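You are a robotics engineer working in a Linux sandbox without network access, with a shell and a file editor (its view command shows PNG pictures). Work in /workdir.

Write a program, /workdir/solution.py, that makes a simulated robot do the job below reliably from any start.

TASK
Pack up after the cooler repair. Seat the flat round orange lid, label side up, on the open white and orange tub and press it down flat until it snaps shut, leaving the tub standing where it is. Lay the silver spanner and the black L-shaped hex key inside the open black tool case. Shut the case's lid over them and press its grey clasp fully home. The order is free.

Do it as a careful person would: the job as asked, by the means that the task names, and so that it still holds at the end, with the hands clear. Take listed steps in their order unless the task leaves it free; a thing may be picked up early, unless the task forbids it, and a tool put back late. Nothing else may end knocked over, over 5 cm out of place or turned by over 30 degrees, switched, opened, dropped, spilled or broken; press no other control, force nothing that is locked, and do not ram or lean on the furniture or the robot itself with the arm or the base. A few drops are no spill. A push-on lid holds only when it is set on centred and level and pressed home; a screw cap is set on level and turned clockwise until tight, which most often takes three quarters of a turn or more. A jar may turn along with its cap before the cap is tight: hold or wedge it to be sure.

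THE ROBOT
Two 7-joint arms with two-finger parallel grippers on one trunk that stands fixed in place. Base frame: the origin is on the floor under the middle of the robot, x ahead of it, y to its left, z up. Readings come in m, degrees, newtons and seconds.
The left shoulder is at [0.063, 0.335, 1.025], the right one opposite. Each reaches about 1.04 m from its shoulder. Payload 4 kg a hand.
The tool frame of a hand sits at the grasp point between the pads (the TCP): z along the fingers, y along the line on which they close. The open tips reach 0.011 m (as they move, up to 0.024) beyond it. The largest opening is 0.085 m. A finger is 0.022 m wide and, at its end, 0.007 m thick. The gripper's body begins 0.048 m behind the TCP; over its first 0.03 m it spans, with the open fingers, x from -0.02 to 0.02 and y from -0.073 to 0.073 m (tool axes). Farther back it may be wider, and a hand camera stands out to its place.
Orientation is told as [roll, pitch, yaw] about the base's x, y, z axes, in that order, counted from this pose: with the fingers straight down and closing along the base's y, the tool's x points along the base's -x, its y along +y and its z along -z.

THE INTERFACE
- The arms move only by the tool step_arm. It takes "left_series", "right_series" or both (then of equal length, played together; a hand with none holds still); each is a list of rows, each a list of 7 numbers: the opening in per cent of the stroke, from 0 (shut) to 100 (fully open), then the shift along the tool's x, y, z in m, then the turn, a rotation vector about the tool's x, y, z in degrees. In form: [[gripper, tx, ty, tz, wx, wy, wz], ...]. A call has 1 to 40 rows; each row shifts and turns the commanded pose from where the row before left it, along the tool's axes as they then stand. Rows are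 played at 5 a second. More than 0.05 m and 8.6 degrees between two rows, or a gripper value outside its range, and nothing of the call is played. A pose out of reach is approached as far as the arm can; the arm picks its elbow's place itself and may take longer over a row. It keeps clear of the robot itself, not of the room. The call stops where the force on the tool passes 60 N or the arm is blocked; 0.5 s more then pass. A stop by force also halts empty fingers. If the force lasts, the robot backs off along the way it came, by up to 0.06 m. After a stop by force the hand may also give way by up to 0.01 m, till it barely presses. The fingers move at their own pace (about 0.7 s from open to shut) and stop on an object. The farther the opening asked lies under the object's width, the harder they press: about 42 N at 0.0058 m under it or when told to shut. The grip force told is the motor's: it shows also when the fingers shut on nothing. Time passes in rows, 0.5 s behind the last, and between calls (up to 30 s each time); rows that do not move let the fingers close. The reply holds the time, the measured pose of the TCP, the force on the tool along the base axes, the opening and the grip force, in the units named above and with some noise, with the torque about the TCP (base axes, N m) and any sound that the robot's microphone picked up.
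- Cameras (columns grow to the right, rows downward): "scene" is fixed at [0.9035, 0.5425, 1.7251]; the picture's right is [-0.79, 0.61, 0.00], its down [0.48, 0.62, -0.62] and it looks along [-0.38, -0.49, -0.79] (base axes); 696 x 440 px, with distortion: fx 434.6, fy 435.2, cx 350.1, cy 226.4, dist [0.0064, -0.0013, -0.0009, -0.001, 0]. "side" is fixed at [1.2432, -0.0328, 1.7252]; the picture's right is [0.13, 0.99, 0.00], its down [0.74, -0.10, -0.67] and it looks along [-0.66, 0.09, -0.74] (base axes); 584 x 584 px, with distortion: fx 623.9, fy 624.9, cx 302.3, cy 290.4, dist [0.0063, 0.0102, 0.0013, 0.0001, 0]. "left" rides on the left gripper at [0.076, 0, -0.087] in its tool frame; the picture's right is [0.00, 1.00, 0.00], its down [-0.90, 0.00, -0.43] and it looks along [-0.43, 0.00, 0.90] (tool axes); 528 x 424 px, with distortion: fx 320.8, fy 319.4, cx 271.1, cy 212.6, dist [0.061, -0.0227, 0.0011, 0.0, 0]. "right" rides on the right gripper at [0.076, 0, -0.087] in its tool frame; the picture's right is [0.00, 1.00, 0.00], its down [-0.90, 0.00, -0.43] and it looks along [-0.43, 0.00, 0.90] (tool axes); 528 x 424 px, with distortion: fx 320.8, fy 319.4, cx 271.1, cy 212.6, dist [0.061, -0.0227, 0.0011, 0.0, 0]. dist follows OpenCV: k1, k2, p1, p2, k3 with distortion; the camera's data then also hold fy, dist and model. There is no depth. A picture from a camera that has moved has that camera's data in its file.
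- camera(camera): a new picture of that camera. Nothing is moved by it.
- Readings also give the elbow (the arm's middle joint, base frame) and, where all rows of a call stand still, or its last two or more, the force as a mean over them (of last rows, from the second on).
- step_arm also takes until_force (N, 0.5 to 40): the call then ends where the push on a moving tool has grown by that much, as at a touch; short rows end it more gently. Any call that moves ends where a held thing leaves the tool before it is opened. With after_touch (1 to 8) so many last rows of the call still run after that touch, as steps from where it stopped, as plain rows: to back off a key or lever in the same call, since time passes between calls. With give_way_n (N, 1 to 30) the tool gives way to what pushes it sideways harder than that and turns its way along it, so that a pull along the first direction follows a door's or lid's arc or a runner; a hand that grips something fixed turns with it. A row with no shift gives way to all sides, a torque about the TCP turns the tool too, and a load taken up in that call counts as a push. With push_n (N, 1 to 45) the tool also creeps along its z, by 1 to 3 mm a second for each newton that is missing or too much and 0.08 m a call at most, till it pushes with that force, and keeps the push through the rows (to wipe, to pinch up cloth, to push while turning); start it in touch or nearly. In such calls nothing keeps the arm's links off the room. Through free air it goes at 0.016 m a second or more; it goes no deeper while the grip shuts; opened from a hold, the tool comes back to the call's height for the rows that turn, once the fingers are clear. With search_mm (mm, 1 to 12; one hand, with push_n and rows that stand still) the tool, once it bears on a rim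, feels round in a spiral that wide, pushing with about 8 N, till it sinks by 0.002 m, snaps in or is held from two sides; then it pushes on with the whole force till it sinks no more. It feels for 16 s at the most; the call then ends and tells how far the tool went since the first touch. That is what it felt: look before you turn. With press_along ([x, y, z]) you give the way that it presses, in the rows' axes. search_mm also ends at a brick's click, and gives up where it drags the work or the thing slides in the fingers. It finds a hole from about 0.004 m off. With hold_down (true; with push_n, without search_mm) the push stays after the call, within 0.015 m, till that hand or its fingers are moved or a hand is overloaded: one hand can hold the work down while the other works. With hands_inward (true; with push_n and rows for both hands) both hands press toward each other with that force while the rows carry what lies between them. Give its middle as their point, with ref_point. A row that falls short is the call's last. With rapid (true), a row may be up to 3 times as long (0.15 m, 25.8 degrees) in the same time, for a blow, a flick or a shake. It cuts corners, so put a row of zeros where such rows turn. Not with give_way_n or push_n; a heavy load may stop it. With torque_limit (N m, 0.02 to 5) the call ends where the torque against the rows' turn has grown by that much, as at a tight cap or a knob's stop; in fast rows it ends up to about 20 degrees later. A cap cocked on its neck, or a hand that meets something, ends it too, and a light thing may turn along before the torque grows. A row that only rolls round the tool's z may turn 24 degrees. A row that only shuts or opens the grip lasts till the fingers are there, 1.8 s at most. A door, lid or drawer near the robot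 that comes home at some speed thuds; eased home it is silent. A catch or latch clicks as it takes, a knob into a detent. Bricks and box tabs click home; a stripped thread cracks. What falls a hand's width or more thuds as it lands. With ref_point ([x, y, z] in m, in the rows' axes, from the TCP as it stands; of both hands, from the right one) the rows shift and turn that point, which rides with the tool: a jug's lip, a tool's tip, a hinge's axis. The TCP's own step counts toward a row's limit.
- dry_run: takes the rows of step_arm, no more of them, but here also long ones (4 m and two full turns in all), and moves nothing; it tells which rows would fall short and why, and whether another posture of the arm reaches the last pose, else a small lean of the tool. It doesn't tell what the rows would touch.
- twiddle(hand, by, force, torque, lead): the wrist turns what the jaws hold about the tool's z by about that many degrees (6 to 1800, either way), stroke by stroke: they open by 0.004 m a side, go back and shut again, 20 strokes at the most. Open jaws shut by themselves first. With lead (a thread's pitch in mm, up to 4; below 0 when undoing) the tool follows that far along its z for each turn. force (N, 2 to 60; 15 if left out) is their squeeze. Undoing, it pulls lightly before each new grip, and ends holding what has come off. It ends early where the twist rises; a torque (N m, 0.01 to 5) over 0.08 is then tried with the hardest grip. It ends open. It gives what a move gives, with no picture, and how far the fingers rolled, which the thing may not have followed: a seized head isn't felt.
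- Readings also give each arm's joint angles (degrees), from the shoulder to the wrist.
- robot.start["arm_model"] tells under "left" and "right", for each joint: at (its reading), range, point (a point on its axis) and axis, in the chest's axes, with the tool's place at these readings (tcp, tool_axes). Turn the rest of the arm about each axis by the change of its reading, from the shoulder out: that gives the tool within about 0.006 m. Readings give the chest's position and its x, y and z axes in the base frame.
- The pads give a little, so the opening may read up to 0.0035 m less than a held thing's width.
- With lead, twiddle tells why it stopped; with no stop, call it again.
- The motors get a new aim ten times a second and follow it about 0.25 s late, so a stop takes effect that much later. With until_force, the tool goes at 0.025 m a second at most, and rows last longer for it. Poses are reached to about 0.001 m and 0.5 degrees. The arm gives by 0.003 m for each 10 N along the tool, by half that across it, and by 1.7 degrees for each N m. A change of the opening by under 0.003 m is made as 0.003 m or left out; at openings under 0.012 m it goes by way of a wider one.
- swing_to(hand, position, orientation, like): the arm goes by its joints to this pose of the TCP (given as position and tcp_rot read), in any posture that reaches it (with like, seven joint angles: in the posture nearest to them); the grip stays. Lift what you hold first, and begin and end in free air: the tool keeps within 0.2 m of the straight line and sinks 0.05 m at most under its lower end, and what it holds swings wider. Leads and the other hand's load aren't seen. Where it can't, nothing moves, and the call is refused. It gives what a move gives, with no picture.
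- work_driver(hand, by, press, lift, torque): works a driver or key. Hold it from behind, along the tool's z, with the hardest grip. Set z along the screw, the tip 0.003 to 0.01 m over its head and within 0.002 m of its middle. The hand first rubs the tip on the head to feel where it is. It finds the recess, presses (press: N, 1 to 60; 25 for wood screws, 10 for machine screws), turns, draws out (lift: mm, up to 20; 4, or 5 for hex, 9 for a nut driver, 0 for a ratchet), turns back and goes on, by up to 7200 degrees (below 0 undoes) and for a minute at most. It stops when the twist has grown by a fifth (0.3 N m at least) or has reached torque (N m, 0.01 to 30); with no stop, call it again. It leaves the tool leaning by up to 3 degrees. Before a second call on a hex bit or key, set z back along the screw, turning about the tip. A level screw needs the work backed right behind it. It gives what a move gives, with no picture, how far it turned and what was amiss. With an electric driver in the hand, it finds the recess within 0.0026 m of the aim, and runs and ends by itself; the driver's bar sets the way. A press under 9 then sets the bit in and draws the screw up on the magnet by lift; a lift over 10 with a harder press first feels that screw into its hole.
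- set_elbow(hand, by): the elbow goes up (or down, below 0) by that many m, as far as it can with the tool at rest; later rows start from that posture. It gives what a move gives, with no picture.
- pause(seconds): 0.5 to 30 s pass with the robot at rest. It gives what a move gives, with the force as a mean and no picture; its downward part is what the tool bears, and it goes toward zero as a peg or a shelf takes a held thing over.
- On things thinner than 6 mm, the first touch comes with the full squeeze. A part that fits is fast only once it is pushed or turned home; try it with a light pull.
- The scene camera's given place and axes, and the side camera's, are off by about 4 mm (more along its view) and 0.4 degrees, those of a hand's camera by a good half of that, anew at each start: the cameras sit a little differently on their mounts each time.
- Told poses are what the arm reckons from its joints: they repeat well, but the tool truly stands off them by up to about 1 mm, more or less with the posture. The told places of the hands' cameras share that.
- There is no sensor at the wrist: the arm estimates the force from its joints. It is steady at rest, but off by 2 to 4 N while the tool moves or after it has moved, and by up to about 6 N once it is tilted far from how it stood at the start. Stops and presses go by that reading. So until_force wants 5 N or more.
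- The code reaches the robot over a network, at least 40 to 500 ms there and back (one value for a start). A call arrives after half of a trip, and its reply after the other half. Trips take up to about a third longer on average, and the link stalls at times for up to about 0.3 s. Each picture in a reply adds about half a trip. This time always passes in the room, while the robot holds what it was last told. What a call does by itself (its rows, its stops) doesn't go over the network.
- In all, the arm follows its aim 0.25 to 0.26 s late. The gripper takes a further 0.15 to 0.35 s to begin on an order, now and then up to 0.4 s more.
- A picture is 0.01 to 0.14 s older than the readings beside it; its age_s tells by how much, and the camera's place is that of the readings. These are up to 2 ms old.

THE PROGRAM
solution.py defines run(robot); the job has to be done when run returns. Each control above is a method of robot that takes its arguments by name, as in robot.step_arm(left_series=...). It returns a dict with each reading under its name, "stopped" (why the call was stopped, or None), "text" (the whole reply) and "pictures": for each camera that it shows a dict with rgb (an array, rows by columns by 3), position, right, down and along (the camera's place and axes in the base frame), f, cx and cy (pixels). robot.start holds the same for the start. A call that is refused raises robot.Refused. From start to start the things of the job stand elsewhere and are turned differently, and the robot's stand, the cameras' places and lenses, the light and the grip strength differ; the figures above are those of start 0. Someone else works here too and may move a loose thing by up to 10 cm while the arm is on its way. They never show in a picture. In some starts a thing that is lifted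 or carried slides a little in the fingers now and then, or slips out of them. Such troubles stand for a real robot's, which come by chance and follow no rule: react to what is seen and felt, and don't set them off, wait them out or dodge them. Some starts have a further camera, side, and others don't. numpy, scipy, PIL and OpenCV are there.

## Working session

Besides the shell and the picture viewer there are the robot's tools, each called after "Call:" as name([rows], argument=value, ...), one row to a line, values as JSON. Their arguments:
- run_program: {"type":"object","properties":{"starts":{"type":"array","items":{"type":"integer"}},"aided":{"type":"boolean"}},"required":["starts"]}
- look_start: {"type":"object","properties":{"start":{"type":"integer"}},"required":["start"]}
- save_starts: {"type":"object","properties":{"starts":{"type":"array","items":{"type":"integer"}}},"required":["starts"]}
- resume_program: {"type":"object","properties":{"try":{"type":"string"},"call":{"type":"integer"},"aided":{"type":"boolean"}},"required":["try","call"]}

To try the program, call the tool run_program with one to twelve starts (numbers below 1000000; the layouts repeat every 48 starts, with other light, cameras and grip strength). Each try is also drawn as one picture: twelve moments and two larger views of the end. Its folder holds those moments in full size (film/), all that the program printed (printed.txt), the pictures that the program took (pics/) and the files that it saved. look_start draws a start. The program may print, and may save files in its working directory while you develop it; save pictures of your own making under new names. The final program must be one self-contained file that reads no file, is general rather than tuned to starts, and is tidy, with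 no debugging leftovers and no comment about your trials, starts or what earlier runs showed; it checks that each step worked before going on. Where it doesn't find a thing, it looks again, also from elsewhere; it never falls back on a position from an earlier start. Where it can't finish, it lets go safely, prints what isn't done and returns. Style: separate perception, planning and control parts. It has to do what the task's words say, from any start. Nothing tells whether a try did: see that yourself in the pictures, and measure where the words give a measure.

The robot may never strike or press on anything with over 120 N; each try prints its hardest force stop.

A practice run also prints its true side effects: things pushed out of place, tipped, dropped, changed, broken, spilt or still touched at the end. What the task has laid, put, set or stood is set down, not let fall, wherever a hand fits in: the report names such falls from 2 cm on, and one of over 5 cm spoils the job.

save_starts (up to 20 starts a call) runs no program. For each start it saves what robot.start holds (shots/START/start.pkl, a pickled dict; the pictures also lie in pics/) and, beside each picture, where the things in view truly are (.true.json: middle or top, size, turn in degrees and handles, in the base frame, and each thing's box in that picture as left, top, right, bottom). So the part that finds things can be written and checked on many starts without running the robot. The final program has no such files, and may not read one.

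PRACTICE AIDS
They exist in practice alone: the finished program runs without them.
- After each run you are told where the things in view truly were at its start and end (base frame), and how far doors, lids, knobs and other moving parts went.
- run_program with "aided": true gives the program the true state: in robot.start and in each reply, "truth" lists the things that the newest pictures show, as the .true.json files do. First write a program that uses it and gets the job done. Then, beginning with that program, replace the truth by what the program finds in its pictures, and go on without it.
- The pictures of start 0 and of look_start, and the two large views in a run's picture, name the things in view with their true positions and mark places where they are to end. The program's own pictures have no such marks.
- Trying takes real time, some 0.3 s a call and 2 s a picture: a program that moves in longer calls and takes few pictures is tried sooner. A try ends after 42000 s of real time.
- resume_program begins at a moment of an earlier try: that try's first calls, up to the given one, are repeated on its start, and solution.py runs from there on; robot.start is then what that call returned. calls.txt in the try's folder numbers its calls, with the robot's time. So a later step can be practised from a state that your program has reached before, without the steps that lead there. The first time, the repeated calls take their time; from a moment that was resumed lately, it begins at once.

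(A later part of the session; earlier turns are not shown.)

```bash
cd /workdir; cat src/p2_perception.py
```

```text
# ================================================================ perception

class View:
    """One picture with its camera, and the colour measures that the finders work on.

    The measures are relative to the bench's wood in the same picture, which takes out
    the exposure. Pixels that the robot itself covers are NaN.
    """
    THIN = 3    # masks and silhouettes are worked out on every third pixel

    def __init__(self, picture, robot_balls):
        self.eye = np.array(picture["position"], float)
        axes = np.column_stack([picture["right"], picture["down"], picture["along"]])
        self.axes = Rotation.from_matrix(axes).as_matrix()
        self.K = np.array([[picture["f"], 0, picture["cx"]],
                           [0, picture.get("fy", picture["f"]), picture["cy"]], [0, 0, 1.0]])
        self.dist = np.array(picture.get("dist", [0] * 5), float)
        rgb = cv2.GaussianBlur(np.asarray(picture["rgb"], np.float32), (0, 0), 0.7)
        self.shape = rgb.shape[:2]
        rows, columns = np.mgrid[:self.shape[0]:self.THIN, :self.shape[1]:self.THIN]
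        self.rays = self.rays_through(np.stack([columns, rows], -1))
        rgb[self.full_size(self.covered_by(robot_balls))] = np.nan
        r, g, b = np.moveaxis(rgb, -1, 0)
        wood = (r - b > 0.3 * r + 8) & (r < 2.1 * g)
        wood_warm, wood_red = 80.0, 150.0
        if wood.mean() > 0.02:
            wood_warm, wood_red = np.percentile((r - b)[wood], 60), np.percentile(r[wood], 60)
        self.warm = (r - b) / wood_warm     # near 0 on black, grey and white, glare or not
        self.bright = r / wood_red
        self.pale = b / wood_red
        self.crimson = (r - 2 * g) / wood_red

    def rays_through(self, pixels):
        flat = cv2.undistortPoints(pixels.reshape(-1, 1, 2).astype(float), self.K, self.dist)[:, 0]
        rays = np.column_stack([flat, np.ones(len(flat))]) @ self.axes.T
        return (rays / np.linalg.norm(rays, axis=1, keepdims=True)).reshape(*pixels.shape[:-1], 3)

    def covered_by(self, balls):
        to = balls[:, :3] - self.eye
        far = np.linalg.norm(to, axis=1)
        radius = balls[:, 3] + 0.004
        seen = (to @ self.axes[:, 2] > radius) & (far > 1.5 * radius)
        to, far, radius = to[seen], far[seen], radius[seen]
        return (self.rays @ to.T > np.sqrt(far ** 2 - radius ** 2)).any(-1)

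    def thinned(self, image):
        return image[::self.THIN, ::self.THIN]

    def full_size(self, mask):
        return np.kron(mask, np.ones((self.THIN, self.THIN), bool))[:self.shape[0], :self.shape[1]]

    def pixels(self, points):
        local = (points - self.eye) @ self.axes
        depth = np.maximum(local[..., 2], 0.01)
        x, y = local[..., 0] / depth, local[..., 1] / depth
        r2 = np.minimum(x * x + y * y, 2.0)
        k1, k2, p1, p2, k3 = self.dist
        gain = 1 + r2 * (k1 + r2 * (k2 + r2 * k3))
        u = x * gain + 2 * p1 * x * y + p2 * (r2 + 2 * x * x)
        v = y * gain + p1 * (r2 + 2 * y * y) + 2 * p2 * x * y
        return np.stack([self.K[0, 0] * u + self.K[0, 2], self.K[1, 1] * v + self.K[1, 2]], -1)

    def sample(self, image, points):
        """The image's values where these points show."""
        uv = self.pixels(points)
        return ndimage.map_coordinates(image, [uv[..., 1], uv[..., 0]], order=1, cval=np.nan)

    def pixel_size(self, point):
        return np.linalg.norm(point - self.eye) / self.K[0, 0]

    def ground(self, height=0.0):
        """Where the thinned pixels' rays meet the level at this height over the bench."""
        far = (BENCH + height - self.eye[2]) / np.minimum(self.rays[..., 2], -0.05)
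        return self.eye + far[..., None] * self.rays

    def silhouette(self, blocks, grow=0.0):
        """The thinned pixels that these blocks cover."""
        mask = np.zeros(self.rays.shape[:2], np.uint8)
        for block in blocks:
            uv = np.clip(self.pixels(block.corners(grow)) / self.THIN, -2000, 2000)
            cv2.fillConvexPoly(mask, cv2.convexHull(np.round(uv * 8).astype(np.int32)), 1, shift=3)
        return mask.view(bool)

    def without(self, image, blocks, grow=0.004):
        """The image with these blocks blanked out."""
        return np.where(self.full_size(self.silhouette(blocks, grow)), np.nan, image)


def climb(score, start, steps, halvings=3):
    """The parameters near start at which score is highest, and that score."""
    best, value = np.array(start, float), score(np.array(start, float))
    single = [sign * step for step in np.diag(steps) if step.any() for sign in (1, -1)]
    double = [a + b for a, b in itertools.combinations(single, 2) if (a + b).any()]
    for scale in 0.5 ** np.arange(halvings + 1):
        for _ in range(15):
            before = value
            for moves in (single, double):
                for move in moves if value <= before else ():
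                    tried = score(best + scale * move)
                    if tried > value:
                        best, value = best + scale * move, tried
            if value <= before:
                break
    return best, value


def agreement(contrast, full):
    """From -1 to 1, how well a contrast bears a shape out; 0 where nothing is seen."""
    return np.tanh(np.nan_to_num(contrast) / full)


def work_area(height, step, around=None, reach=0.16):
    """A level grid of points over the part of the bench that the arms reach, or round a place."""
    low, high = ((0.2, -0.9), (1.06, 0.72)) if around is None else (around[:2] - reach, around[:2] + reach)
    x, y = np.meshgrid(np.arange(low[0], high[0], step), np.arange(low[1], high[1], step), indexing="ij")
    return np.stack([x, y, np.full_like(x, BENCH + height)], -1)


def peaks(scores, count, apart):
    """Indices of the highest local maxima of a map."""
    tops = np.argwhere(scores == ndimage.maximum_filter(scores, apart))
    return [tuple(i) for i in tops[np.argsort(-scores[tuple(tops.T)])[:count]]]


# ---------------------------------------------------------------- bench and cooler

def find_border(views, origin, inward, span, offsets, tilts):
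    """The straight border of the wood: its offset from origin along inward, its tilt, its quality."""
    along = np.arange(*span, 0.01)[:, None]

    def score(offset, tilt):
        normal = yawed(tilt) @ inward
        line = origin + offset * inward + along * np.cross(UP, normal)
        total = 0.0
        for view in views:
            gap = 2 * view.pixel_size(origin + offset * inward) * normal
            wood, floor, far = view.sample(view.warm, np.stack([line + gap, line - gap, line - 8 * gap]))
            total += np.sum(agreement(wood - np.fmax(floor, far), 0.3))
        return total / len(along)

    start = max(itertools.product(offsets, tilts), key=lambda x: score(*x))
    (offset, tilt), quality = climb(lambda x: score(*x), start, (0.002, 0.5))
    return offset, tilt, quality


def find_bench(views):
    x, yaw, quality = find_border(views, on_bench(0, 0), heading(0), (-0.6, 0.6),
                                  np.arange(0.15, 0.7, 0.004), range(-6, 7, 2))
    if quality < 0.25:
        return None
    front = Placed(x, 0, yaw)
    end, _, quality = find_border(views, front.origin, -front.axes[:, 1], (0.02, 0.5),
                                  np.arange(-0.9, -0.3, 0.004), [0])
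    return Bench(*front.at(0, -end if quality > 0.25 else 0.9, 0)[:2], yaw)


def find_bench_edge(view, bench, near):
    """The bench, with its front edge measured anew beside a place."""
    inward = bench.axes[:, 0]
    foot = on_bench(*(near - bench.depth(near) * inward)[:2])
    offset, _, quality = find_border([view], foot, inward, (-0.15, 0.15), np.arange(-0.016, 0.017, 0.001), [0])
    return Bench(*bench.at(offset, 0, 0)[:2], bench.yaw) if quality > 0.2 else bench


def fit_silhouette(views, evidence, shape, starts, steps):
    """The parameters for which shape's blocks cover the most evidence in all views."""
    def score(x):
        blocks = shape(x)
        return sum(weights[view.silhouette(blocks)].sum() for view, weights in zip(views, evidence))

    likely = sorted(starts, key=score, reverse=True)[:6]
    return max((climb(score, x, steps) for x in likely), key=lambda fit: fit[1])


def find_cooler(views, bench):
    evidence, red_points = [], []
    for view in views:
        coloured = np.clip(2 * view.thinned(view.warm) - 0.6, 0, 1)
        weights = np.nan_to_num(coloured * np.clip(view.thinned(view.crimson) / 0.12, -1, 1))
        weights *= bench.holds(view.ground())
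        evidence.append(weights)
        red_points.append(view.ground(0.05)[weights > 0.6])
    red_points = np.vstack(red_points)
    if len(red_points) < 100:
        return None
    x, y, _ = np.median(red_points, axis=0)
    starts = itertools.product(x + np.arange(-0.06, 0.25, 0.06), y + np.arange(-0.24, 0.25, 0.06),
                               range(-90, 90, 15))
    pose, _ = fit_silhouette(views, evidence, lambda p: [Cooler(*p).red_part()], starts, (0.03, 0.03, 6))
    return Cooler(*pose)


# ---------------------------------------------------------------- tool case

def case_evidence(view, bench):
    """For each thinned pixel: 1 if it is black as the case is, -1 if it is wood."""
    black = np.clip((0.42 - view.thinned(view.warm)) / 0.15, -1, 1)
    too_pale = np.clip((view.thinned(view.pale) - 0.75) / 0.1, 0, 1)
    black = np.where(black > 0, black * (1 - too_pale) * bench.holds(view.ground()), black)
    return np.nan_to_num(black)


def case_outline(view, case):
    """Points on the case's outline as this view sees it, and the outward direction at each."""
    points, outward = [], []
    shut = case.opening < 10
    for axis, sign in itertools.product((0, 1), (1, -1)):
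        normal, along = sign * case.axes[:, axis], case.axes[:, 1 - axis]
        middle = case.origin + Case.HALF[axis] * normal
        if (view.eye - middle) @ normal < 0:
            middle = middle + UP * ((Case.TOP if shut else Case.WALL) - 0.001)
        elif not shut or True:
            middle = middle + UP * 0.004
        spots = np.linspace(-1, 1, 16) * (Case.HALF[1 - axis] - 0.016)
        points += [middle + s * along for s in spots]
        outward += [normal] * len(spots)
    return np.array(points), np.array(outward)


def outline_agreement(view, points, outward, gap):
    """How well the picture shows something cold and dark inside these points, and wood outside."""
    inside, outside = view.sample(view.warm + view.bright, np.stack([points - gap * outward, points + gap * outward]))
    return agreement(outside - inside, 0.8)


def find_case(views, bench, others=(), last=None):
    """The case and how far its lid stands open; near its last place, if that is given."""
    evidence = []
    for view in views:
        weights = case_evidence(view, bench)
        evidence.append(np.where(view.silhouette(others), np.minimum(weights, 0), weights))
    if last is None:
        dark = np.vstack([view.ground(0.03)[ndimage.binary_erosion(weights > 0.5, iterations=4)]
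                          for view, weights in zip(views, evidence)])
        if len(dark) < 50:
            return None
        centre, yaws = np.median(dark, axis=0), range(0, 360, 20)
    else:
        centre, yaws = last.origin, last.yaw + np.array([-25, 0, 25])
    shifts = np.arange(-0.1, 0.11, 0.05)
    fits = []
    for opening in (95, 0):
        def shape(p):
            case = Case(*p[:3], p[3] if opening else 0)
            return [case.tray(), case.lid()]

        starts = itertools.product(centre[0] + shifts, centre[1] + shifts, yaws, [opening])
        pose, value = fit_silhouette(views, evidence, shape, starts, (0.02, 0.02, 8, 6 if opening else 0))
        fits.append((value * (1 if opening else 1.03), pose))
    value, (x, y, yaw, opening) = max(fits, key=lambda fit: fit[0])
    case = Case(x, y, yaw, opening)
    covered = sum(np.abs(weights[view.silhouette([case.tray(), case.lid()])]).sum()
                  for view, weights in zip(views, evidence))
    if covered < 300 or value < 0.8 * covered:
        return None
    for pixels in (4, 1.5):
        def score(p):
            tried = Case(*p, opening)
            return sum(outline_agreement(view, *case_outline(view, tried), pixels * view.pixel_size(case.origin)).sum()
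                       for view in views)

        (x, y, yaw), _ = climb(score, (x, y, yaw), (0.002, 0.002, 0.8))
    return Case(x, y, yaw, opening)


# ---------------------------------------------------------------- round things

RING = heading(np.arange(0, 360, 10))


def label_agreement(view, centres):
    """How well the picture shows the lid's white label, with orange round it, at these centres."""
    gap = 1.5 * view.pixel_size(centres.reshape(-1, 3).mean(0))
    rings = centres[..., None, :] + RING * np.array([LABEL_RADIUS - gap, LABEL_RADIUS + gap]).reshape(
        2, *[1] * (centres.ndim + 1))
    inside, outside = view.sample(view.pale - 0.5 * view.warm, rings)
    return agreement(inside - outside, 0.5).mean(-1)


def rim_agreement(view, centres):
    """How well the picture shows the tub's white rim, against the wood or against the paste."""
    gap = 1.3 * view.pixel_size(centres.reshape(-1, 3).mean(0))
    radii = np.array([TUB_RADIUS - gap, TUB_RADIUS + gap, TUB_RADIUS - 0.002 + gap, TUB_RADIUS - 0.002 - gap])
    rim, wood, wall, paste = view.sample(view.pale, centres[..., None, :] + RING * radii.reshape(
        4, *[1] * (centres.ndim + 1)))
    facing = RING @ unit(view.eye - centres.reshape(-1, 3).mean(0)) > 0.25
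    return agreement(np.where(facing, wall - paste, rim - wood), 0.25).mean(-1)


def find_circle(view, agree, height, accept, around=None):
    """The best place at this height for a round thing that accept bears out, and its quality."""
    grid = work_area(height, 0.004, around)
    rough = np.nan_to_num(view.sample(view.pale, grid), nan=0.4)
    edges = np.hypot(*np.gradient(rough))
    found = []
    for radius in (LABEL_RADIUS, TUB_RADIUS):
        ring = np.zeros((35, 35), np.float32)
        cv2.circle(ring, (17, 17), int(round(radius / 0.004)), 1)
        votes = cv2.filter2D(np.minimum(edges, 0.1).astype(np.float32), -1, ring)
        for index in peaks(votes, 6, 7):
            place, quality = climb(lambda p: agree(view, on_bench(*p, height)), grid[index][:2], (0.003, 0.003), 4)
            if accept(on_bench(*place, height)):
                found.append((quality, tuple(place)))
    quality, place = max(found, default=(0.0, (0, 0)))
    return on_bench(*place, height), quality


def disc_mean(view, image, centre, radii):
    values = view.sample(image, centre + RING * np.reshape(radii, (-1, 1, 1)))
    return np.nanmean(values) if np.isfinite(values).mean() > 0.4 else np.nan


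def best_sighting(sightings, least):
    thing, quality = max(sightings, key=lambda sighting: sighting[1])
    return thing if quality > least else None


def find_lid(views, height=LID_HEIGHT, around=None):
    """The middle of the orange lid's top, which is taken to be this high over the bench."""
    def sighting(view):
        def accept(centre):
            return (disc_mean(view, view.pale, centre, [0.02, 0.03]) > 0.7
                    and disc_mean(view, view.warm, centre, [0.02, 0.03]) < 0.6
                    and disc_mean(view, view.warm, centre, [0.047, 0.052]) > 0.55)

        return find_circle(view, label_agreement, height, accept, around)

    return best_sighting(map(sighting, views), 0.45)


def find_tub(views, around=None):
    """The middle of the open tub's rim."""
    def sighting(view):
        def accept(centre):
            return (disc_mean(view, view.warm, centre, [0.015, 0.025, 0.035]) > 0.5
                    and disc_mean(view, view.bright, centre, [0.015, 0.03, 0.045]) > 0.95)

        return find_circle(view, rim_agreement, TUB_HEIGHT, accept, around)

    return best_sighting(map(sighting, views), 0.45)


def find_clutter(views, bench, known):
    """Other grey things that stand on the bench, as low cylinders."""
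    step, height = 0.005, 0.03
    grid = work_area(height, step)
    warmth = np.array([view.sample(view.without(view.warm, known, 0.015), grid) for view in views])
    grey = (np.nan_to_num(warmth).max(0) < 0.42) & np.isfinite(warmth).any(0) & bench.holds(grid - (0.03, -0.03, 0))
    labels, count = ndimage.label(ndimage.binary_opening(grey, np.ones((9, 9))))
    blocks = []
    for index in range(1, count + 1):
        (x, y), radius = cv2.minEnclosingCircle(grid[labels == index][:, :2].astype(np.float32))
        blocks.append(upright_cylinder(on_bench(x, y), radius + step, 0.05))
    return blocks


# ---------------------------------------------------------------- tools

def tool_probes(kind):
    """Triples of points (on the tool, and off it on two sides) in its own axes, with their weights."""
    triples, weights = [], []
    for a, b, width in kind.bars:
        a, b = np.array([*a, 0]), np.array([*b, 0])
        across = (width / 2 + 0.0045) * np.cross(UP, unit(b - a))
        if kind is SPANNER:
            a, b = 0.72 * a, 0.72 * b
        spots = np.linspace(a, b, int(np.linalg.norm(b - a) / 0.007) + 2)
        triples += [(p, p + across, p - across) for p in spots]
        weights += [np.sqrt(np.linalg.norm(b - a)) / len(spots)] * len(spots)
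    for place, yaw in kind.ends:
        end, out = np.array([*place, 0]), heading(yaw)
        depths = (0.019, 0.023) if kind is SPANNER else (0.003, 0.008)
        for inside, outside in zip(depths, (0.004, 0.012)):
            triples.append((end - inside * out, end + outside * out, end + outside * out))
            weights.append(0.035)
    return np.array(triples), np.array(weights) / sum(weights)


def tool_contrast(view, kind):
    """An image in which this kind of tool is darker than the wood."""
    warm = np.log(np.maximum(view.warm, 0) + 0.3)
    if kind is SPANNER:
        return warm - 0.7 * np.log(view.pale + 0.1)
    return warm + np.log(view.bright + 0.1)


def find_tool(views, kind, others=(), around=None, level=0.0, contrast=tool_contrast):
    """The tool, lying at this level over the bench, away from the other things."""
    step, height = 0.002, level + kind.thickness / 2
    triples, weights = tool_probes(kind)
    grid = work_area(height, step, around)
    sides = (1,) if kind is SPANNER else (1, -1)

    def quality(values, full):
        return agreement(np.minimum(values[..., 1], values[..., 2]) - values[..., 0], full) @ weights

    def sighting(view):
        image = view.without(contrast(view, kind), others)
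        top = view.sample(image, grid)
        filled = np.nan_to_num(top, nan=np.nanmedian(image))
        groove = ndimage.grey_closing(filled, size=11) - filled
        groove[np.isnan(top) | (filled > ndimage.minimum_filter(filled, 3) + 0.1)] = 0
        spots = np.argwhere(groove > max(0.15, np.partition(groove.ravel(), -1500)[-1500]))
        if not len(spots):
            return None, 0.0
        rough = []
        for side, yaw in itertools.product(sides, range(0, 360 if len(sides) > 1 else 180, 4)):
            offsets = np.round((triples * (1, side, 0)) @ yawed(yaw).T / step).astype(int)
            rows = np.clip(spots[:, 0, None, None] + offsets[..., 0], 0, top.shape[0] - 1)
            columns = np.clip(spots[:, 1, None, None] + offsets[..., 1], 0, top.shape[1] - 1)
            scores = quality(top[rows, columns], 0.25)
            rough.append((scores.max(), side, yaw, tuple(spots[scores.argmax()])))
        fits = []
        for _, side, yaw, spot in sorted(rough, reverse=True)[:4]:
            def seen(p):
                return view.sample(image, on_bench(p[0], p[1], height) + (triples * (1, side, 0)) @ yawed(p[2]).T)

            pose, _ = climb(lambda p: quality(seen(p), 1.0), (*grid[spot][:2], yaw), (0.002, 0.002, 2))
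            fits.append((Tool(kind, *pose, mirrored=side < 0), quality(seen(pose), 0.25)))
        return max(fits, key=lambda fit: fit[1])

    sightings = [sighting(view) for view in views]
    DEBUG[:] = [round(float(s[1]), 2) for s in sightings]
    return best_sighting(sightings, 0.65)


DEBUG = []
```

```bash
cd /workdir; sed -n 285,312p src/p3_planning.py; cat dev/lib.py dev/lay.py dev/t_plan.py dev/t_survey.py; cat dev/base.py
```

```text
def survey_pose(y, x=0.46):
    """High over the bench's front, with the camera looking down and ahead."""
    return Pose(np.array([x, y, 1.35]), tool_axes(leaning(43, 0), heading(0)))


def parking_options(hand):
    side = 1 if hand == "left" else -1
    return [Option(0.3 * i, hand, [survey_pose(side * y, 0.42)], STROKE) for i, y in enumerate((0.42, 0.52, 0.62))]


def viewing_options(planner, target, hands=HANDS, distances=(0.4, 0.48), avoid=()):
    """Poses from which a hand's camera has a free sight of the target, away from the eyes in avoid."""
    for hand in hands:
        outward = yaw_of(target - planner.arms[hand].shoulder)
        other_arm = planner.other_arm(hand)
        for far, tilt, swivel in itertools.product(distances, (5, 18, 32, 44), (0, -35, 35, -70, 70)):
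            sight = leaning(tilt, outward + swivel)
            eye = target - far * sight
            line = np.linspace(target - 0.12 * sight, eye, 10)
            if planner.room(np.column_stack([line, np.linspace(0.05, 0.02, 10)])[None], other_arm) < -0.01:
                continue
            across = np.cross(UP, heading(outward + swivel))
            R = tool_axes(turn(across, -CAMERA_AIM) @ sight, heading(outward + swivel) + UP)
            seen_before = sum(np.linalg.norm(eye - old) < 0.15 for old in avoid)
            yield Option(tilt / 50 + abs(swivel) / 300 + far + seen_before, hand,
                         [Pose(eye - R @ CAMERA_PLACE, R)], STROKE)


import glob,json,pickle,time,sys,os,warnings
def source(parts='p0 p1 p2 p3'):
    return ''.join(open(glob.glob(f'/workdir/src/{p}_*.py')[0]).read() for p in parts.split())
exec(source())
def picture(f):
    d=json.load(open(f.replace('.png','.json'))); d['rgb']=cv2.imread(f)[...,::-1].copy(); return d
def hand_view(f,opening=0.085):
    d=picture(f); A=np.column_stack([d['right'],d['down'],d['along']]); C=np.array([[0,1,0],[-0.903,0,-0.43],[-0.43,0,0.903]]).T
    R=A@C.T; p=np.array(d['position'])-R@[0.076,0,-0.087]
    v=View(d,carried(hand_balls(opening),[Pose(p,R)])[0]); v.rgb=d['rgb']; return v
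def draw(v,blocks=(),pts=(),s=1):
    im=cv2.resize(v.rgb[...,::-1].copy(),None,fx=s,fy=s); m=np.isnan(v.warm); m=cv2.resize(m.astype(np.uint8),None,fx=s,fy=s)>0; im[m]=im[m]//2+(60,0,0)
    for b in blocks:
        uv=(v.pixels(b.corners())+0.5)*s-0.5; cv2.polylines(im,[cv2.convexHull(np.round(np.clip(uv,-3000,3000)*8).astype(np.int32))],True,(0,255,0),1,cv2.LINE_AA,3)
    for P in pts:
        for u in (v.pixels(np.atleast_2d(P))+0.5)*s-0.5: cv2.circle(im,tuple(np.round(np.clip(u,-3000,3000)*8).astype(int).tolist()),8,(255,255,0),-1,cv2.LINE_AA,3)
    return im
def true_case(T):
    L=T['tool case lid']; f=np.cross([0,0,1],L['axis']); yaw=yaw_of(f)
    if 'tool case clasp' in T: yaw=yaw_of(np.array(T['tool case clasp']['pivot'])-L['pivot'])
    c=np.array(L['pivot'])+0.101*heading(yaw); return Case(c[0],c[1],yaw,L['now'])
def wrap(a,m=360): return (a+m/2)%m-m/2
sys.path.insert(0,'/workdir/dev')
from lay import layout
def true_scene(n):
    T=layout(n); st=pickle.load(open(f'/workdir/shots/{n}/start.pkl','rb')); sc=Scene()
    V=[View(st['pictures'][c],np.zeros((0,4))) for c in st['pictures'] if c not in HANDS]
    if 'lid' in T: lid=np.array(T['lid']['centre'])
    else: lid=max((on_bench(x,y,LID_HEIGHT) for x in np.arange(0.37,0.58,0.05) for y in(0.22,0.27,0.32)),key=lambda c:max(climb(lambda p:label_agreement(v,c+[*p,0]),(0,0),(0.004,0.004),1)[1] for v in V))
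    lid[2]=BENCH+LID_HEIGHT; sc.lid=lid; sc.bench=Bench(lid[0]-0.09,lid[1]+0.33,0); sc.cooler=Cooler(*(sc.bench.origin[:2]+[0.606,-0.935]),16)
    sc.case=true_case(T); sc.tub=on_bench(*T['hand cleaner tub']['centre'][:2],TUB_HEIGHT); sc.clutter=[upright_cylinder(on_bench(lid[0]+0.41,lid[1]+0.09),0.07,0.05)]
    for k in(SPANNER,HEX_KEY):
        t=T[k.name]; c=np.array(t['centre'])+(yawed(t['yaw'])@[0.007,-0.0155,0] if k is HEX_KEY else 0); sc.tools[k.name]=Tool(k,c[0],c[1],t['yaw'])
    return st,sc
import json,glob,numpy as np,pickle
def layout(n):
    T={}
    for f in sorted(glob.glob(f'/workdir/shots/{n}/pics/*.true.json')):
        for t in json.load(open(f))['things']:
            k=t['name']
            if k=='tool case' and 'top' not in t: k='case body'
            T.setdefault(k,t)
    return T
if __name__=='__main__':
  for n in range(36):
    T=layout(n); o=f'{n:2d} '
    for k in('spanner','hex key'):
        t=T.get(k)
        if not t: o+=' '*28; continue
        c=np.array(t['handles'][0]); d=c[:2]-[0.063,-0.335]; a=(t['yaw']-np.degrees(np.arctan2(d[1],d[0]))+90)%180-90
        o+=f"{k[:2]} {c[0]:.2f} {c[1]:5.2f} r={np.hypot(*d):.2f} a={a:3.0f} | "
    L=T.get('tool case lid'); C=T.get('tool case clasp')
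    if L:
        H=np.array(L['pivot']); ax=np.array(L['axis']); f=np.cross([0,0,1],ax); c=H+0.101*f
        o+=f"case {c[0]:.2f} {c[1]:5.2f} f={np.degrees(np.arctan2(f[1],f[0])):4.0f} {L['now']:.0f} | "
    t=T.get('hand cleaner tub'); o+=f"tub {t['centre'][:2]}" if t else ''
    t=T.get('lid'); o+=f" lid {t['centre'][:2]}" if t else ''
    print(o,[k for k in T if k not in('spanner','hex key','tool case lid','tool case clasp','hand cleaner tub','lid','tool case','case body')])
exec(open('/workdir/dev/lib.py').read())
def d(o,*a): return 'NONE' if o is None else f"{o.hand[0]}{o.cost:.1f}{'' if o.route is None else 's%d'%len(o.route)}"+''.join(f' {x}' for x in a)
def test(n):
    st,sc=true_scene(n); arms={h:Arm(st,h) for h in HANDS}; Q={h:arms[h].postures(survey_pose(y,0.42))[0] for h,y in(('left',0.42),('right',-0.42))}; o=f'{n} '; t0=time.time(); laid=[]
    for k,t in sc.tools.items():
        P=Planner(arms,sc,Q); g=plan_tool_transfer(P,t,0,sc.case,laid)
        p=g and P.supposing(g.hand,g.postures[-1]).best(tool_place_options(P,g.hand,t,g.poses[1],0,sc.case,laid))
        o+=f'{k[0]}:{d(g,g and g.leans[:2])}>{d(p)} '
        if p: laid.append(p.laid)
    t1=time.time(); P=Planner(arms,sc,Q); l=P.best(lowering_options(sc.case)); o+=f'low:{d(l,l and round(float(np.degrees(np.arccos(-l.way[1][2])))),l and l.way[2])} '
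    t2=time.time(); sc.case.opening=0; P=Planner(arms,sc,Q); c=plan_clasping(P,sc.case); h=c and plan_holding(P,c,sc.case); o+=f'clasp:{d(c,c and c.lean)} hold:{d(h,h and round(float(np.degrees(np.arccos(-h.poses[0].R[2,2])))),h and h.back)} '
    t3=time.time(); goal=plan_lid_slide(P,sc)
    if goal is None: o+='slide NONE'
    else:
        s=P.best(stroke_options(P,[sc.lid,goal],('lid','bench'))); g=plan_lid_grip(P,sc.bench,goal,sc.tub); o+=f'slide {goal[1]-sc.lid[1]:.2f} {d(s)} grip:{d(g,g.way)} '
        sc.lid=sc.tub+0.005*UP; P=Planner(arms,sc,Q); o+='press:'+d(P.best(stroke_options(P,[sc.lid],('lid','tub'))))
    return o+' t'+str(np.diff([t0,t1,t2,t3,time.time()]).round().astype(int))
from multiprocessing import Pool
for r in Pool(2).imap(test,eval(sys.argv[1])): print(r,flush=True)
exec(open('/workdir/dev/lib.py').read())
ims=[]
for n in eval(sys.argv[1]):
    d=f'runs/015_start{n}'; T=json.load(open(d+'/truth.json')); V=[hand_view(f) for f in sorted(glob.glob(d+'/pics/*t.png')) if '000_' not in f]
    t=[time.time()]; tk=lambda:t.append(time.time())
    bench=find_bench(V); tk(); cool=find_cooler(V,bench); tk(); lid=find_lid(V); tub=find_tub(V); tk()
    oth=list(cool.blocks().values()); case=find_case(V,bench,oth); tk(); tc=true_case(T)
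    mm=lambda a,b:'none' if a is None else str(np.round((np.array(a)[:2]-np.array(b)[:2])*1000).astype(int))
    o=f'{n} bench {bench.origin[:2].round(3)} {bench.yaw:.1f} cool {(cool.origin-bench.origin)[:2].round(3)} {cool.yaw:.0f} lid {mm(lid,T["lid"]["centre"]) if "lid" in T else lid[:2].round(3)} tub {mm(tub,T["hand cleaner tub"]["centre"])} '
    o+=f'case {mm(case.origin,tc.origin)} {wrap(case.yaw-tc.yaw):.1f} {case.opening-tc.opening:.0f} ' if case else 'NO CASE '
    oth+=list((case or tc).blocks().values()); pts=[]
    for k in(SPANNER,HEX_KEY):
        tl=find_tool(V,k,oth); tt=T[k.name]; c=np.array(tt['centre'])+(yawed(tt['yaw'])@[0.007,-0.0155,0] if k is HEX_KEY else 0)
        o+=f'{k.name[:2]} '+(f'{mm(tl.origin,c)} {wrap(tl.yaw-tt["yaw"],180):.0f}' if tl else 'NONE')+f' {DEBUG} '
        if tl: pts.append(tl.outline())
    tk()
    if lid is not None: oth.append(upright_cylinder(on_bench(*lid[:2]),LID_RADIUS,LID_HEIGHT))
    if tub is not None: oth.append(upright_cylinder(on_bench(*tub[:2]),TUB_RADIUS,TUB_HEIGHT))
    cl=find_clutter(V,bench,oth); print(o,len(cl),np.diff(t).round(1) if n==0 else '')
    ims.append(np.hstack([draw(v,oth+cl+list(bench.blocks().values())[:1],pts) for v in V]))
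cv2.imwrite('tmp/m1.png',np.vstack(ims[:4]))
import numpy as np, cv2, pickle
from scipy.spatial.transform import Rotation as Rot
R0=np.diag([-1.,1,-1])
def rot_of(rpy): return Rot.from_euler('xyz',rpy,degrees=True).as_matrix()@R0
def rpy_of(R): return Rot.from_matrix(R@R0).as_euler('xyz',degrees=True)
def unit(v): v=np.asarray(v,float); return v/np.linalg.norm(v)
def frame(z,x):
    z=unit(z); x=np.asarray(x,float); x=unit(x-z*(x@z)); return np.column_stack([x,np.cross(z,x),z])
def rv(v): return Rot.from_rotvec(np.radians(v)).as_matrix()
class Bot:
    watch=[]
    def __init__(s,robot):
        s.cmd={}; s.r=robot; s.last=robot.start; s.grip={h:min(100,robot.start[h+'_grip_width']/0.00085) for h in('left','right')}
    def pose(s,h): return np.array(s.last[h+'_position']),rot_of(s.last[h+'_tcp_rot'])
    def rows(s,h,way,grip=None,step=0.045,turn=8):
        p,R=s.cmd.get(h) or s.pose(h); rows=[]
        if grip is not None: s.grip[h]=grip
        for q,Q in way:
            q=np.array(q,float); Q=R if Q is None else Q
            w=Rot.from_matrix(R.T@Q).as_rotvec(degrees=True)
            n=max(1,int(np.ceil(max(np.linalg.norm(q-p)/step,np.linalg.norm(w)/turn))))
            d=(q-p)/n
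            for i in range(n):
                rows.append([s.grip[h],*(R.T@d),*(w/n)]); R=R@rv(w/n)
            p=q
        return [[float(x) for x in r] for r in rows]
    def go(s,h,p,R=None,grip=None,step=0.045,turn=8,show=False,**k):
        return s.path(h,[(p,R)],grip,step,turn,show,**k)
    def path(s,h,way,grip=None,step=0.045,turn=8,show=False,**k):
        rows=s.rows(h,way,grip,step,turn)
        for i in range(0,len(rows),40):
            s.last=s.r.step_arm(**{h+'_series':rows[i:i+40]},**k)
            if s.last['stopped']: break
        s.cmd[h]=None if s.last['stopped'] else (np.array(way[-1][0],float),way[-1][1])
        s.say(h,way[-1][0],show)
        return s.last
    def say(s,h,goal=None,show=False):
        l=s.last
        snd=[x for x in l['text'].split('\n') if not x.startswith(('left','right','clock','chest','stopped'))]
        t=''
        for n in s.watch:
            o=truth(l,n) if 'truth' in l else None
            if o: t+=f" | {n[-5:]} {o.get('centre')} {o.get('tilt',o.get('now'))}"
        print(h[0],l['clock'],l[h+'_position'],'F',l[h+'_wrist_force'],'w',l[h+'_grip_width'],'STOP' if l['stopped'] else '','MISS' if goal is not None and np.linalg.norm(np.array(goal)-l[h+'_position'])>0.004 else '',snd or '',t)
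        if show: print(l['text'])
    def swing(s,h,p,R,**k):
        s.last=s.r.swing_to(hand=h,position=[float(x) for x in p],orientation=[float(x) for x in rpy_of(R)],**k); s.cmd[h]=(np.array(p,float),R); s.say(h,p); print('  q',s.last[h+'_joint angles'])
    def cam(s,c): 
        r=s.r.camera(camera=c); return r['pictures'][c]
def skew(a): return np.array([[0,-a[2],a[1]],[a[2],0,-a[0]],[-a[1],a[0],0]])
class Kin:
    def __init__(s,start,h):
        m=start['arm_model'][h]; C=np.array(start['chest axes']).T; c=np.array(start['chest position'])
        s.at=np.radians(m['at']); s.lo,s.hi=np.radians(m['range']).T
        s.pt=np.array(m['point'])@C.T+c; s.ax=np.array([unit(a) for a in m['axis']])@C.T
        s.tcp=C@m['tcp']+c; s.R=Rot.from_matrix(C@np.array(m['tool_axes']).T).as_matrix()
        s.K=[skew(a) for a in s.ax]; s.K2=[k@k for k in s.K]
    def fk(s,q):
        R=np.eye(3); t=np.zeros(3); P=np.empty((7,3)); A=np.empty((7,3))
        for i in range(7):
            P[i]=R@s.pt[i]+t; A[i]=R@s.ax[i]; d=q[i]-s.at[i]
            R=R@(np.eye(3)+np.sin(d)*s.K[i]+(1-np.cos(d))*s.K2[i]); t=P[i]-R@s.pt[i]
        return R@s.tcp+t,R@s.R,P,A
    def ik(s,p,R,q,it=60,margin=0.05):
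        q=np.array(q,float)
        for _ in range(it):
            x,X,P,A=s.fk(q)
            e=np.r_[p-x,0.3*Rot.from_matrix(R@X.T).as_rotvec()]
            if e@e<1e-8: return q
            J=np.vstack([np.cross(A,x-P).T,0.3*A.T])
            d=J.T@np.linalg.solve(J@J.T+1e-4*np.eye(6),e)
            d*=min(1,0.4/np.abs(d).max())
            q=np.clip(q+d,s.lo+margin,s.hi-margin)
        return None
    def sols(s,p,R,n=30):
        rng=np.random.default_rng(0); out=[]
        for i in range(n):
            q=s.ik(np.array(p,float),R,np.radians([rng.uniform(-70,70),rng.uniform(0,60),rng.uniform(-30,30),rng.uniform(40,120),rng.uniform(-120,120),rng.uniform(-100,100),rng.uniform(-170,170)]))
            if q is not None: out.append(q)
        out.sort(key=lambda q:np.sum(((2*q-s.lo-s.hi)/(s.hi-s.lo))**4)-3*s.fk(q)[2][3][2])
        return out
def ext(w): return 0.011+np.sqrt(0.0575**2-(0.037-(0.085-w)/2)**2)-0.044
def truth(r,n):
    for t in r['truth']:
        if t['name']==n: return t
class Cam:
    def __init__(s,d):
        s.rgb=d.get('rgb'); s.p=np.array(d['position'],float)
        s.R=Rot.from_matrix(np.column_stack([d['right'],d['down'],d['along']])).as_matrix()
        s.K=np.array([[d['f'],0,d['cx']],[0,d.get('fy',d['f']),d['cy']],[0,0,1.]]); s.dist=np.array(d.get('dist',[0]*5),float)
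    def proj(s,P):
        P=np.asarray(P,float); c=(P-s.p)@s.R; z=np.maximum(c[...,2],1e-3); x=c[...,0]/z; y=c[...,1]/z
        r=np.minimum(x*x+y*y,2); k1,k2,p1,p2,k3=s.dist; g=1+r*(k1+r*(k2+r*k3))
        return np.stack([s.K[0,0]*(x*g+2*p1*x*y+p2*(r+2*x*x))+s.K[0,2],s.K[1,1]*(y*g+p1*(r+2*y*y)+2*p2*x*y)+s.K[1,2]],-1)
    def ray(s,uv):
        n=cv2.undistortPoints(np.array(uv,float).reshape(-1,1,2),s.K,s.dist).reshape(-1,2)
        return np.c_[n,np.ones(len(n))]@s.R.T
    def hit(s,uv,z):
        r=s.ray(uv); return s.p+r*((z-s.p[2])/r[:,2])[:,None]
    def top(s,z,x0,x1,y0,y1,res):
        X,Y=np.meshgrid(np.arange(x1,x0,-res),np.arange(y1,y0,-res),indexing='ij')
        uv=s.proj(np.stack([X,Y,np.full_like(X,z)],-1)).astype(np.float32)
        return cv2.remap(s.rgb,uv[...,0],uv[...,1],cv2.INTER_LINEAR)
def load(f):
    import json
    d=json.load(open(f.replace('.png','.json'))); d['rgb']=cv2.imread(f)[...,::-1].copy(); return Cam(d)
def side(yaw,dip=0):
    z=np.array([np.cos(np.radians(yaw)),np.sin(np.radians(yaw)),0]); x=np.cross([0,0,1],z)
    return rv(x*dip)@frame(z,x)
def sw(b,k,h,p,R,near=None):
    q=k.sols(p,R)[0] if near is None else k.ik(np.array(p),R,np.radians(near),200)
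    b.swing(h,p,R,like=[float(x) for x in np.degrees(q)])
def wait(b,h,t=0.5,n=None):
    b.last=b.r.pause(seconds=t); b.say(h)
    if n: print('   ',truth(b.last,n))
```

```bash
cd /workdir; for f in dev/e3.py dev/e4.py dev/e5.py dev/e6.py dev/e7.py dev/e8.py; do echo "## $f"; cat $f; done; cat last.sh; ls runs | tail -40 | tr '\n' ' '
```

```text
## dev/e3.py
def run(robot):
    b=Bot(robot); h='left'; k=Kin(robot.start,h); kr=Kin(robot.start,'right')
    c=np.array(truth(robot.start,'lid')['centre']); edge=c[0]-0.09
    tub=np.array(truth(robot.start,'hand cleaner tub')['centre'])
    R=rot_of([0,0,180])
    sw(b,kr,'right',[0.3,-0.55,1.22],rot_of([0,0,150]))
    sw(b,k,h,[0.42,0.27,1.2],R)
    b.go(h,[*c[:2],0.93],R,grip=0)
    b.go(h,[*c[:2],0.90],R,until_force=6,step=0.004)
    z=b.pose(h)[0][2]
    b.go(h,[*c[:2],z-0.0015],R); wait(b,h)
    b.go(h,[edge+0.024,c[1],z-0.0015],R,step=0.008); wait(b,h,n='lid')
    b.go(h,[edge+0.024,c[1],z+0.02],R,step=0.01)
    b.go(h,[edge-0.03,c[1],1.05],R,grip=50)
    b.cam(h); wait(b,h,n='lid')
    c=np.array(truth(b.last,'lid')['centre']); c[2]=0.886
    S=side(50); a=np.radians(25); u=np.array([np.cos(a),np.sin(a),0])
    tip=c-u*(0.059-0.012); g=tip-S[:,2]*0.0244
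    sw(b,k,h,g-0.06*S[:,2]+[0,0,0.1],S,near=[65,66,0,120,60,84,85])
    b.go(h,g-0.06*S[:,2],S,grip=45)
    b.cam(h)
    b.go(h,g,S,step=0.015); b.cam(h)
    b.go(h,g,S,grip=0); wait(b,h,1,'lid'); b.cam(h)
    b.go(h,g+[0,0,0.03],S,step=0.01); b.cam(h); b.cam('scene'); wait(b,h,1,'lid')
    b.go(h,g+[0,0,0.13],S,step=0.02);wait(b,h,1,'lid')
    off=c-g
    b.go(h,np.r_[tub[:2],1.0]-off,S,step=0.02);wait(b,h,1,'lid'); b.cam(h); b.cam('scene'); b.cam('side')
## dev/e4.py
def run(robot):
    b=Bot(robot); h='left'; k=Kin(robot.start,h); b.grip[h]=0; b.watch=['lid','hand cleaner tub']
    wait(b,h)
    c=np.array(truth(b.last,'lid')['centre']); tub=np.array(truth(b.last,'hand cleaner tub')['centre'])
    p,S=b.pose(h); off=S.T@(c-p)
    u=S[:,2]*[1,1,0]
    def at(d,z): return np.r_[tub[:2],z]+d*u-S@off
    b.go(h,at(-0.016,0.99),S,step=0.01)
    for z in (0.978,0.975,0.973):
        b.go(h,at(-0.016,z),S,step=0.004)
    b.cam(h)
    b.go(h,at(-0.016,0.973),S,grip=45); wait(b,h); b.cam(h)
    b.go(h,at(-0.05,0.969),S,step=0.01);
    # line the closed tips up with the tub's middle
    def tip(d): return np.r_[tub[:2],0.968]-u*(0.059+0.0244-d)
    b.go(h,tip(-0.03),S,grip=0); wait(b,h); b.cam(h)
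    for d in (-0.016,-0.01,-0.006,-0.004,-0.002,0,0.001,0.002): b.go(h,tip(d),S,step=0.002)
    b.cam(h)
    b.go(h,tip(-0.03),S,grip=80); wait(b,h); b.cam(h)
    b.go(h,tip(-0.04)+[0,0,0.14],S)
    R=rot_of([0,0,195])
    sw(b,k,h,np.r_[tub[:2],1.08],R)
    b.cam(h)
    b.go(h,np.r_[tub[:2],1.012],R,grip=0)
    b.go(h,np.r_[tub[:2],0.98],R,until_force=6,step=0.004)
    z=b.pose(h)[0][2]
    for i in range(12):
        b.go(h,np.r_[tub[:2],z-0.0015*(i+1)],R)
    b.go(h,np.r_[tub[:2],1.08],R,grip=100); b.cam(h);wait(b,h,0.5,'lid')
## dev/e5.py
def run(robot):
    b=Bot(robot); h='left'; k=Kin(robot.start,h); b.watch=['tool case lid','tool case clasp','tool case']
    L=truth(robot.start,'tool case lid'); C=truth(robot.start,'tool case clasp')
    H=np.array(L['pivot']); f=unit((np.array(C['pivot'])-H)*[1,1,0]); up=np.array([0,0,1.]); s=np.cross(up,f)
    sw(b,Kin(robot.start,'right'),'right',[0.3,-0.45,1.22],rot_of([0,0,150]))
    R=frame(rv([0,-10,0])@-up,-s if s[0]<0 else s)
    sw(b,k,h,[0.45,0.3,1.22],R)
    def at(a,r=0.19,back=0.0): a=np.radians(a); return H+r*(np.cos(a)*f+np.sin(a)*up)+back*(-np.sin(a)*f+np.cos(a)*up)-R[:,2]*0.024
    b.go(h,at(108)+[0,0,0.06],R,grip=0)
    b.go(h,at(108),R)
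    for a in (100,95,90,85,80,70,60,50,40,30,20,10):
        b.go(h,at(a),R,step=0.005); print(a)
        if truth(b.last,'tool case lid')['now']<3: break
    wait(b,h,1)
    b.go(h,at(60)+[0,0,0.03],R,grip=100)
    b.cam(h); b.cam('scene')
    h='right'; k=Kin(robot.start,h); P=np.array(C['pivot'])
    R=frame(unit(-up-0.6*f),f)
    sw(b,k,h,P+0.05*f+[0,0,0.12],R); b.cam(h)
    b.go(h,P+0.06*f+[0,0,0.04],R); b.cam(h)
    R=frame(unit(-up+0.6*s),-s)
    sw(b,k,h,P+0.01*f-0.05*s+[0,0,0.1],R)
    b.go(h,P+0.01*f-0.02*s+[0,0,0.06],R); b.cam(h)
## dev/e6.py
def run(robot):
    b=Bot(robot); h='left'; k=Kin(robot.start,h); wait(b,h); b.watch=['tool case clasp']
    L=truth(b.last,'tool case lid'); C=truth(b.last,'tool case clasp')
    H=np.array(L['pivot']); P=np.array(C['pivot']); f=unit((P-H)*[1,1,0]); up=np.array([0,0,1.]); s=np.cross(up,f)
    lam=np.radians(35); R=frame(-up*np.cos(lam)+f*np.sin(lam),f)
    def at(a,z):  # the tips' inner corner
        return P+a*f+up*z+0.011*R[:,0]-R[:,2]*0.024
    b.go(h,at(0.026,0.10),R,grip=50)
    Q=frame(-up*np.cos(0.6)+s*np.sin(0.6),s); m=P-0.05*f-0.10*s; m[2]=0.915
    sw(b,Kin(robot.start,'right') if 'arm_model' in robot.start else None,'right',m+[0,0,0.1]-Q[:,2]*0.024,Q)
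    b.go('right',m+[0,0,0.016]-Q[:,2]*0.024,Q,grip=0)
    b.go('right',m+[0,0,-0.01]-Q[:,2]*0.024,Q,step=0.004,until_force=6)
    b.last=robot.step_arm(right_series=[[0]*7]*8,push_n=25,press_along=[float(x) for x in -Q.T@up],hold_down=True); b.say('right'); print(b.last['text'].split('\n')[-3:])
    b.go(h,at(0.026,-0.008),R,step=0.02); b.cam(h)
    b.go(h,at(0.026,-0.008),R,grip=30); wait(b,h)
    for t in (10,20,30,40,50):
        t=np.radians(t); b.go(h,at(0.024*np.cos(t)+0.002,0.024*np.sin(t)-0.008),R,step=0.002)
    b.cam(h); b.cam('scene')
    p=b.cmd[h][0]
    b.go(h,p,R,grip=50); wait(b,h,2)
    b.go(h,at(0.045,0.014),R); b.go(h,at(0.045,0.014),R,grip=0); wait(b,h)
    for a,z in [(0.03,0.014),(0.026,0.016),(0.022,0.018),(0.018,0.02),(0.016,0.02),(0.014,0.02),(0.012,0.02),(0.010,0.02),(0.008,0.02),(0.004,0.02)]:
        print(a,z,end=' '); b.go(h,at(a,z),R,step=0.002)
    b.say('right'); b.go(h,at(0.03,0.03),R); wait(b,h); b.go(h,at(0.04,0.06),R,grip=100); b.cam(h)
## dev/e7.py
def run(robot):
    b=Bot(robot); h='left'; k=Kin(robot.start,h); wait(b,h); b.watch=['tool case clasp']
    L=truth(b.last,'tool case lid'); C=truth(b.last,'tool case clasp')
    H=np.array(L['pivot']); P=np.array(C['pivot']); f=unit((P-H)*[1,1,0]); up=np.array([0,0,1.]); s=np.cross(up,f)
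    lam=np.radians(30); R=frame(-up*np.cos(lam)+f*np.sin(lam),f)
    def at(a,z):  # the tips' inner corner
        return P+a*f+up*z+0.011*R[:,0]-R[:,2]*0.024
    b.go(h,at(0.05,0.08),R,grip=50)
    Q=frame(-up*np.cos(0.8)+s*np.sin(0.8),s); m=P-0.14*f-0.02*s; m[2]=0.915
    sw(b,Kin(robot.start,'right'),'right',m+[0,0,0.06]-Q[:,2]*0.12,Q)
    b.go('right',m+[0,0,0.02]-Q[:,2]*0.024,Q,grip=0)
    b.go('right',m+[0,0,-0.01]-Q[:,2]*0.024,Q,step=0.004,until_force=6)
    b.last=robot.step_arm(right_series=[[0]*7]*10,push_n=42,press_along=[float(x) for x in -Q.T@up],hold_down=True); b.say('right')
    b.go(h,at(0.026,0.03),R,step=0.02)
    b.go(h,at(0.026,-0.008),R,step=0.02)
    b.go(h,at(0.026,-0.008),R,grip=30); wait(b,h)
    b.path(h,[(at(0.024*np.cos(t)+0.002,0.024*np.sin(t)-0.008),R) for t in np.radians([10,20,30,40,50])],step=0.002)
    p=b.cmd[h][0]
    b.go(h,p,R,grip=50); wait(b,h,1)
    b.go(h,at(0.045,0.014),R); b.go(h,at(0.045,0.014),R,grip=0); wait(b,h)
    b.go(h,at(0.028,0.012),R,step=0.004); b.cam('scene')
    d=unit(-f-0.4*up)
    for n in (6,10,14,18,22,26,30,35,40,45):
        b.last=robot.step_arm(left_series=[[0]*7]*6,push_n=n,press_along=[float(x) for x in R.T@d]); print(n,end=' '); b.say(h); print('      R',b.last['right_position'],b.last['right_wrist_force'],truth(b.last,'tool case clasp')['pivot'])
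        if truth(b.last,'tool case clasp')['now']<1: break
    b.cmd[h]=None
    b.go(h,at(0.04,0.03),R); wait(b,h); b.go(h,at(0.04,0.06),R,grip=100); b.cam(h)
## dev/e8.py
import json
def run(robot):
    b=Bot(robot); b.say=lambda *a,**k:None; T={}
    a=np.radians(43); R=frame([np.sin(a),0,-np.cos(a)],[1,0,0])
    def look(h):
        r=robot.camera(camera=h)
        for t in r.get('truth',[]): T[t['name']+('' if t['name']!='tool case' or 'top' in t else ' body')]=t
    for h,y in(('right',-0.38),('left',0.32)):
        k=Kin(robot.start,h); q=k.sols([0.46,y,1.35],R)[0]
        b.last=robot.swing_to(hand=h,position=[0.46,y,1.35],orientation=[float(x) for x in rpy_of(R)],like=[float(x) for x in np.degrees(q)]); look(h)
    b.go('left',[0.46,0,1.35],R); look('left'); look('scene')
    json.dump(T,open('truth.json','w'))
#!/bin/bash
# prints last run's output and builds montage
d=$(ls -d runs/*_start* | tail -1); echo $d
cut -c1-${1:-230} $d/printed.txt
python3 mont.py tmp/m1.png ${2:-3} ${3:-1} $(ls $d/pics/*.png | grep -v 000_)
003_start1 004_start0 005_start0 006_start18 007_start18 008_start18 009_start0 010_start0 011_start0 012_start0 013_start0 014_start1 014_start18 014_start29 014_start9 015_start0 015_start1 015_start10 015_start11 015_start2 015_start3 015_start4 015_start5 015_start6 015_start7 015_start8 015_start9 
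```

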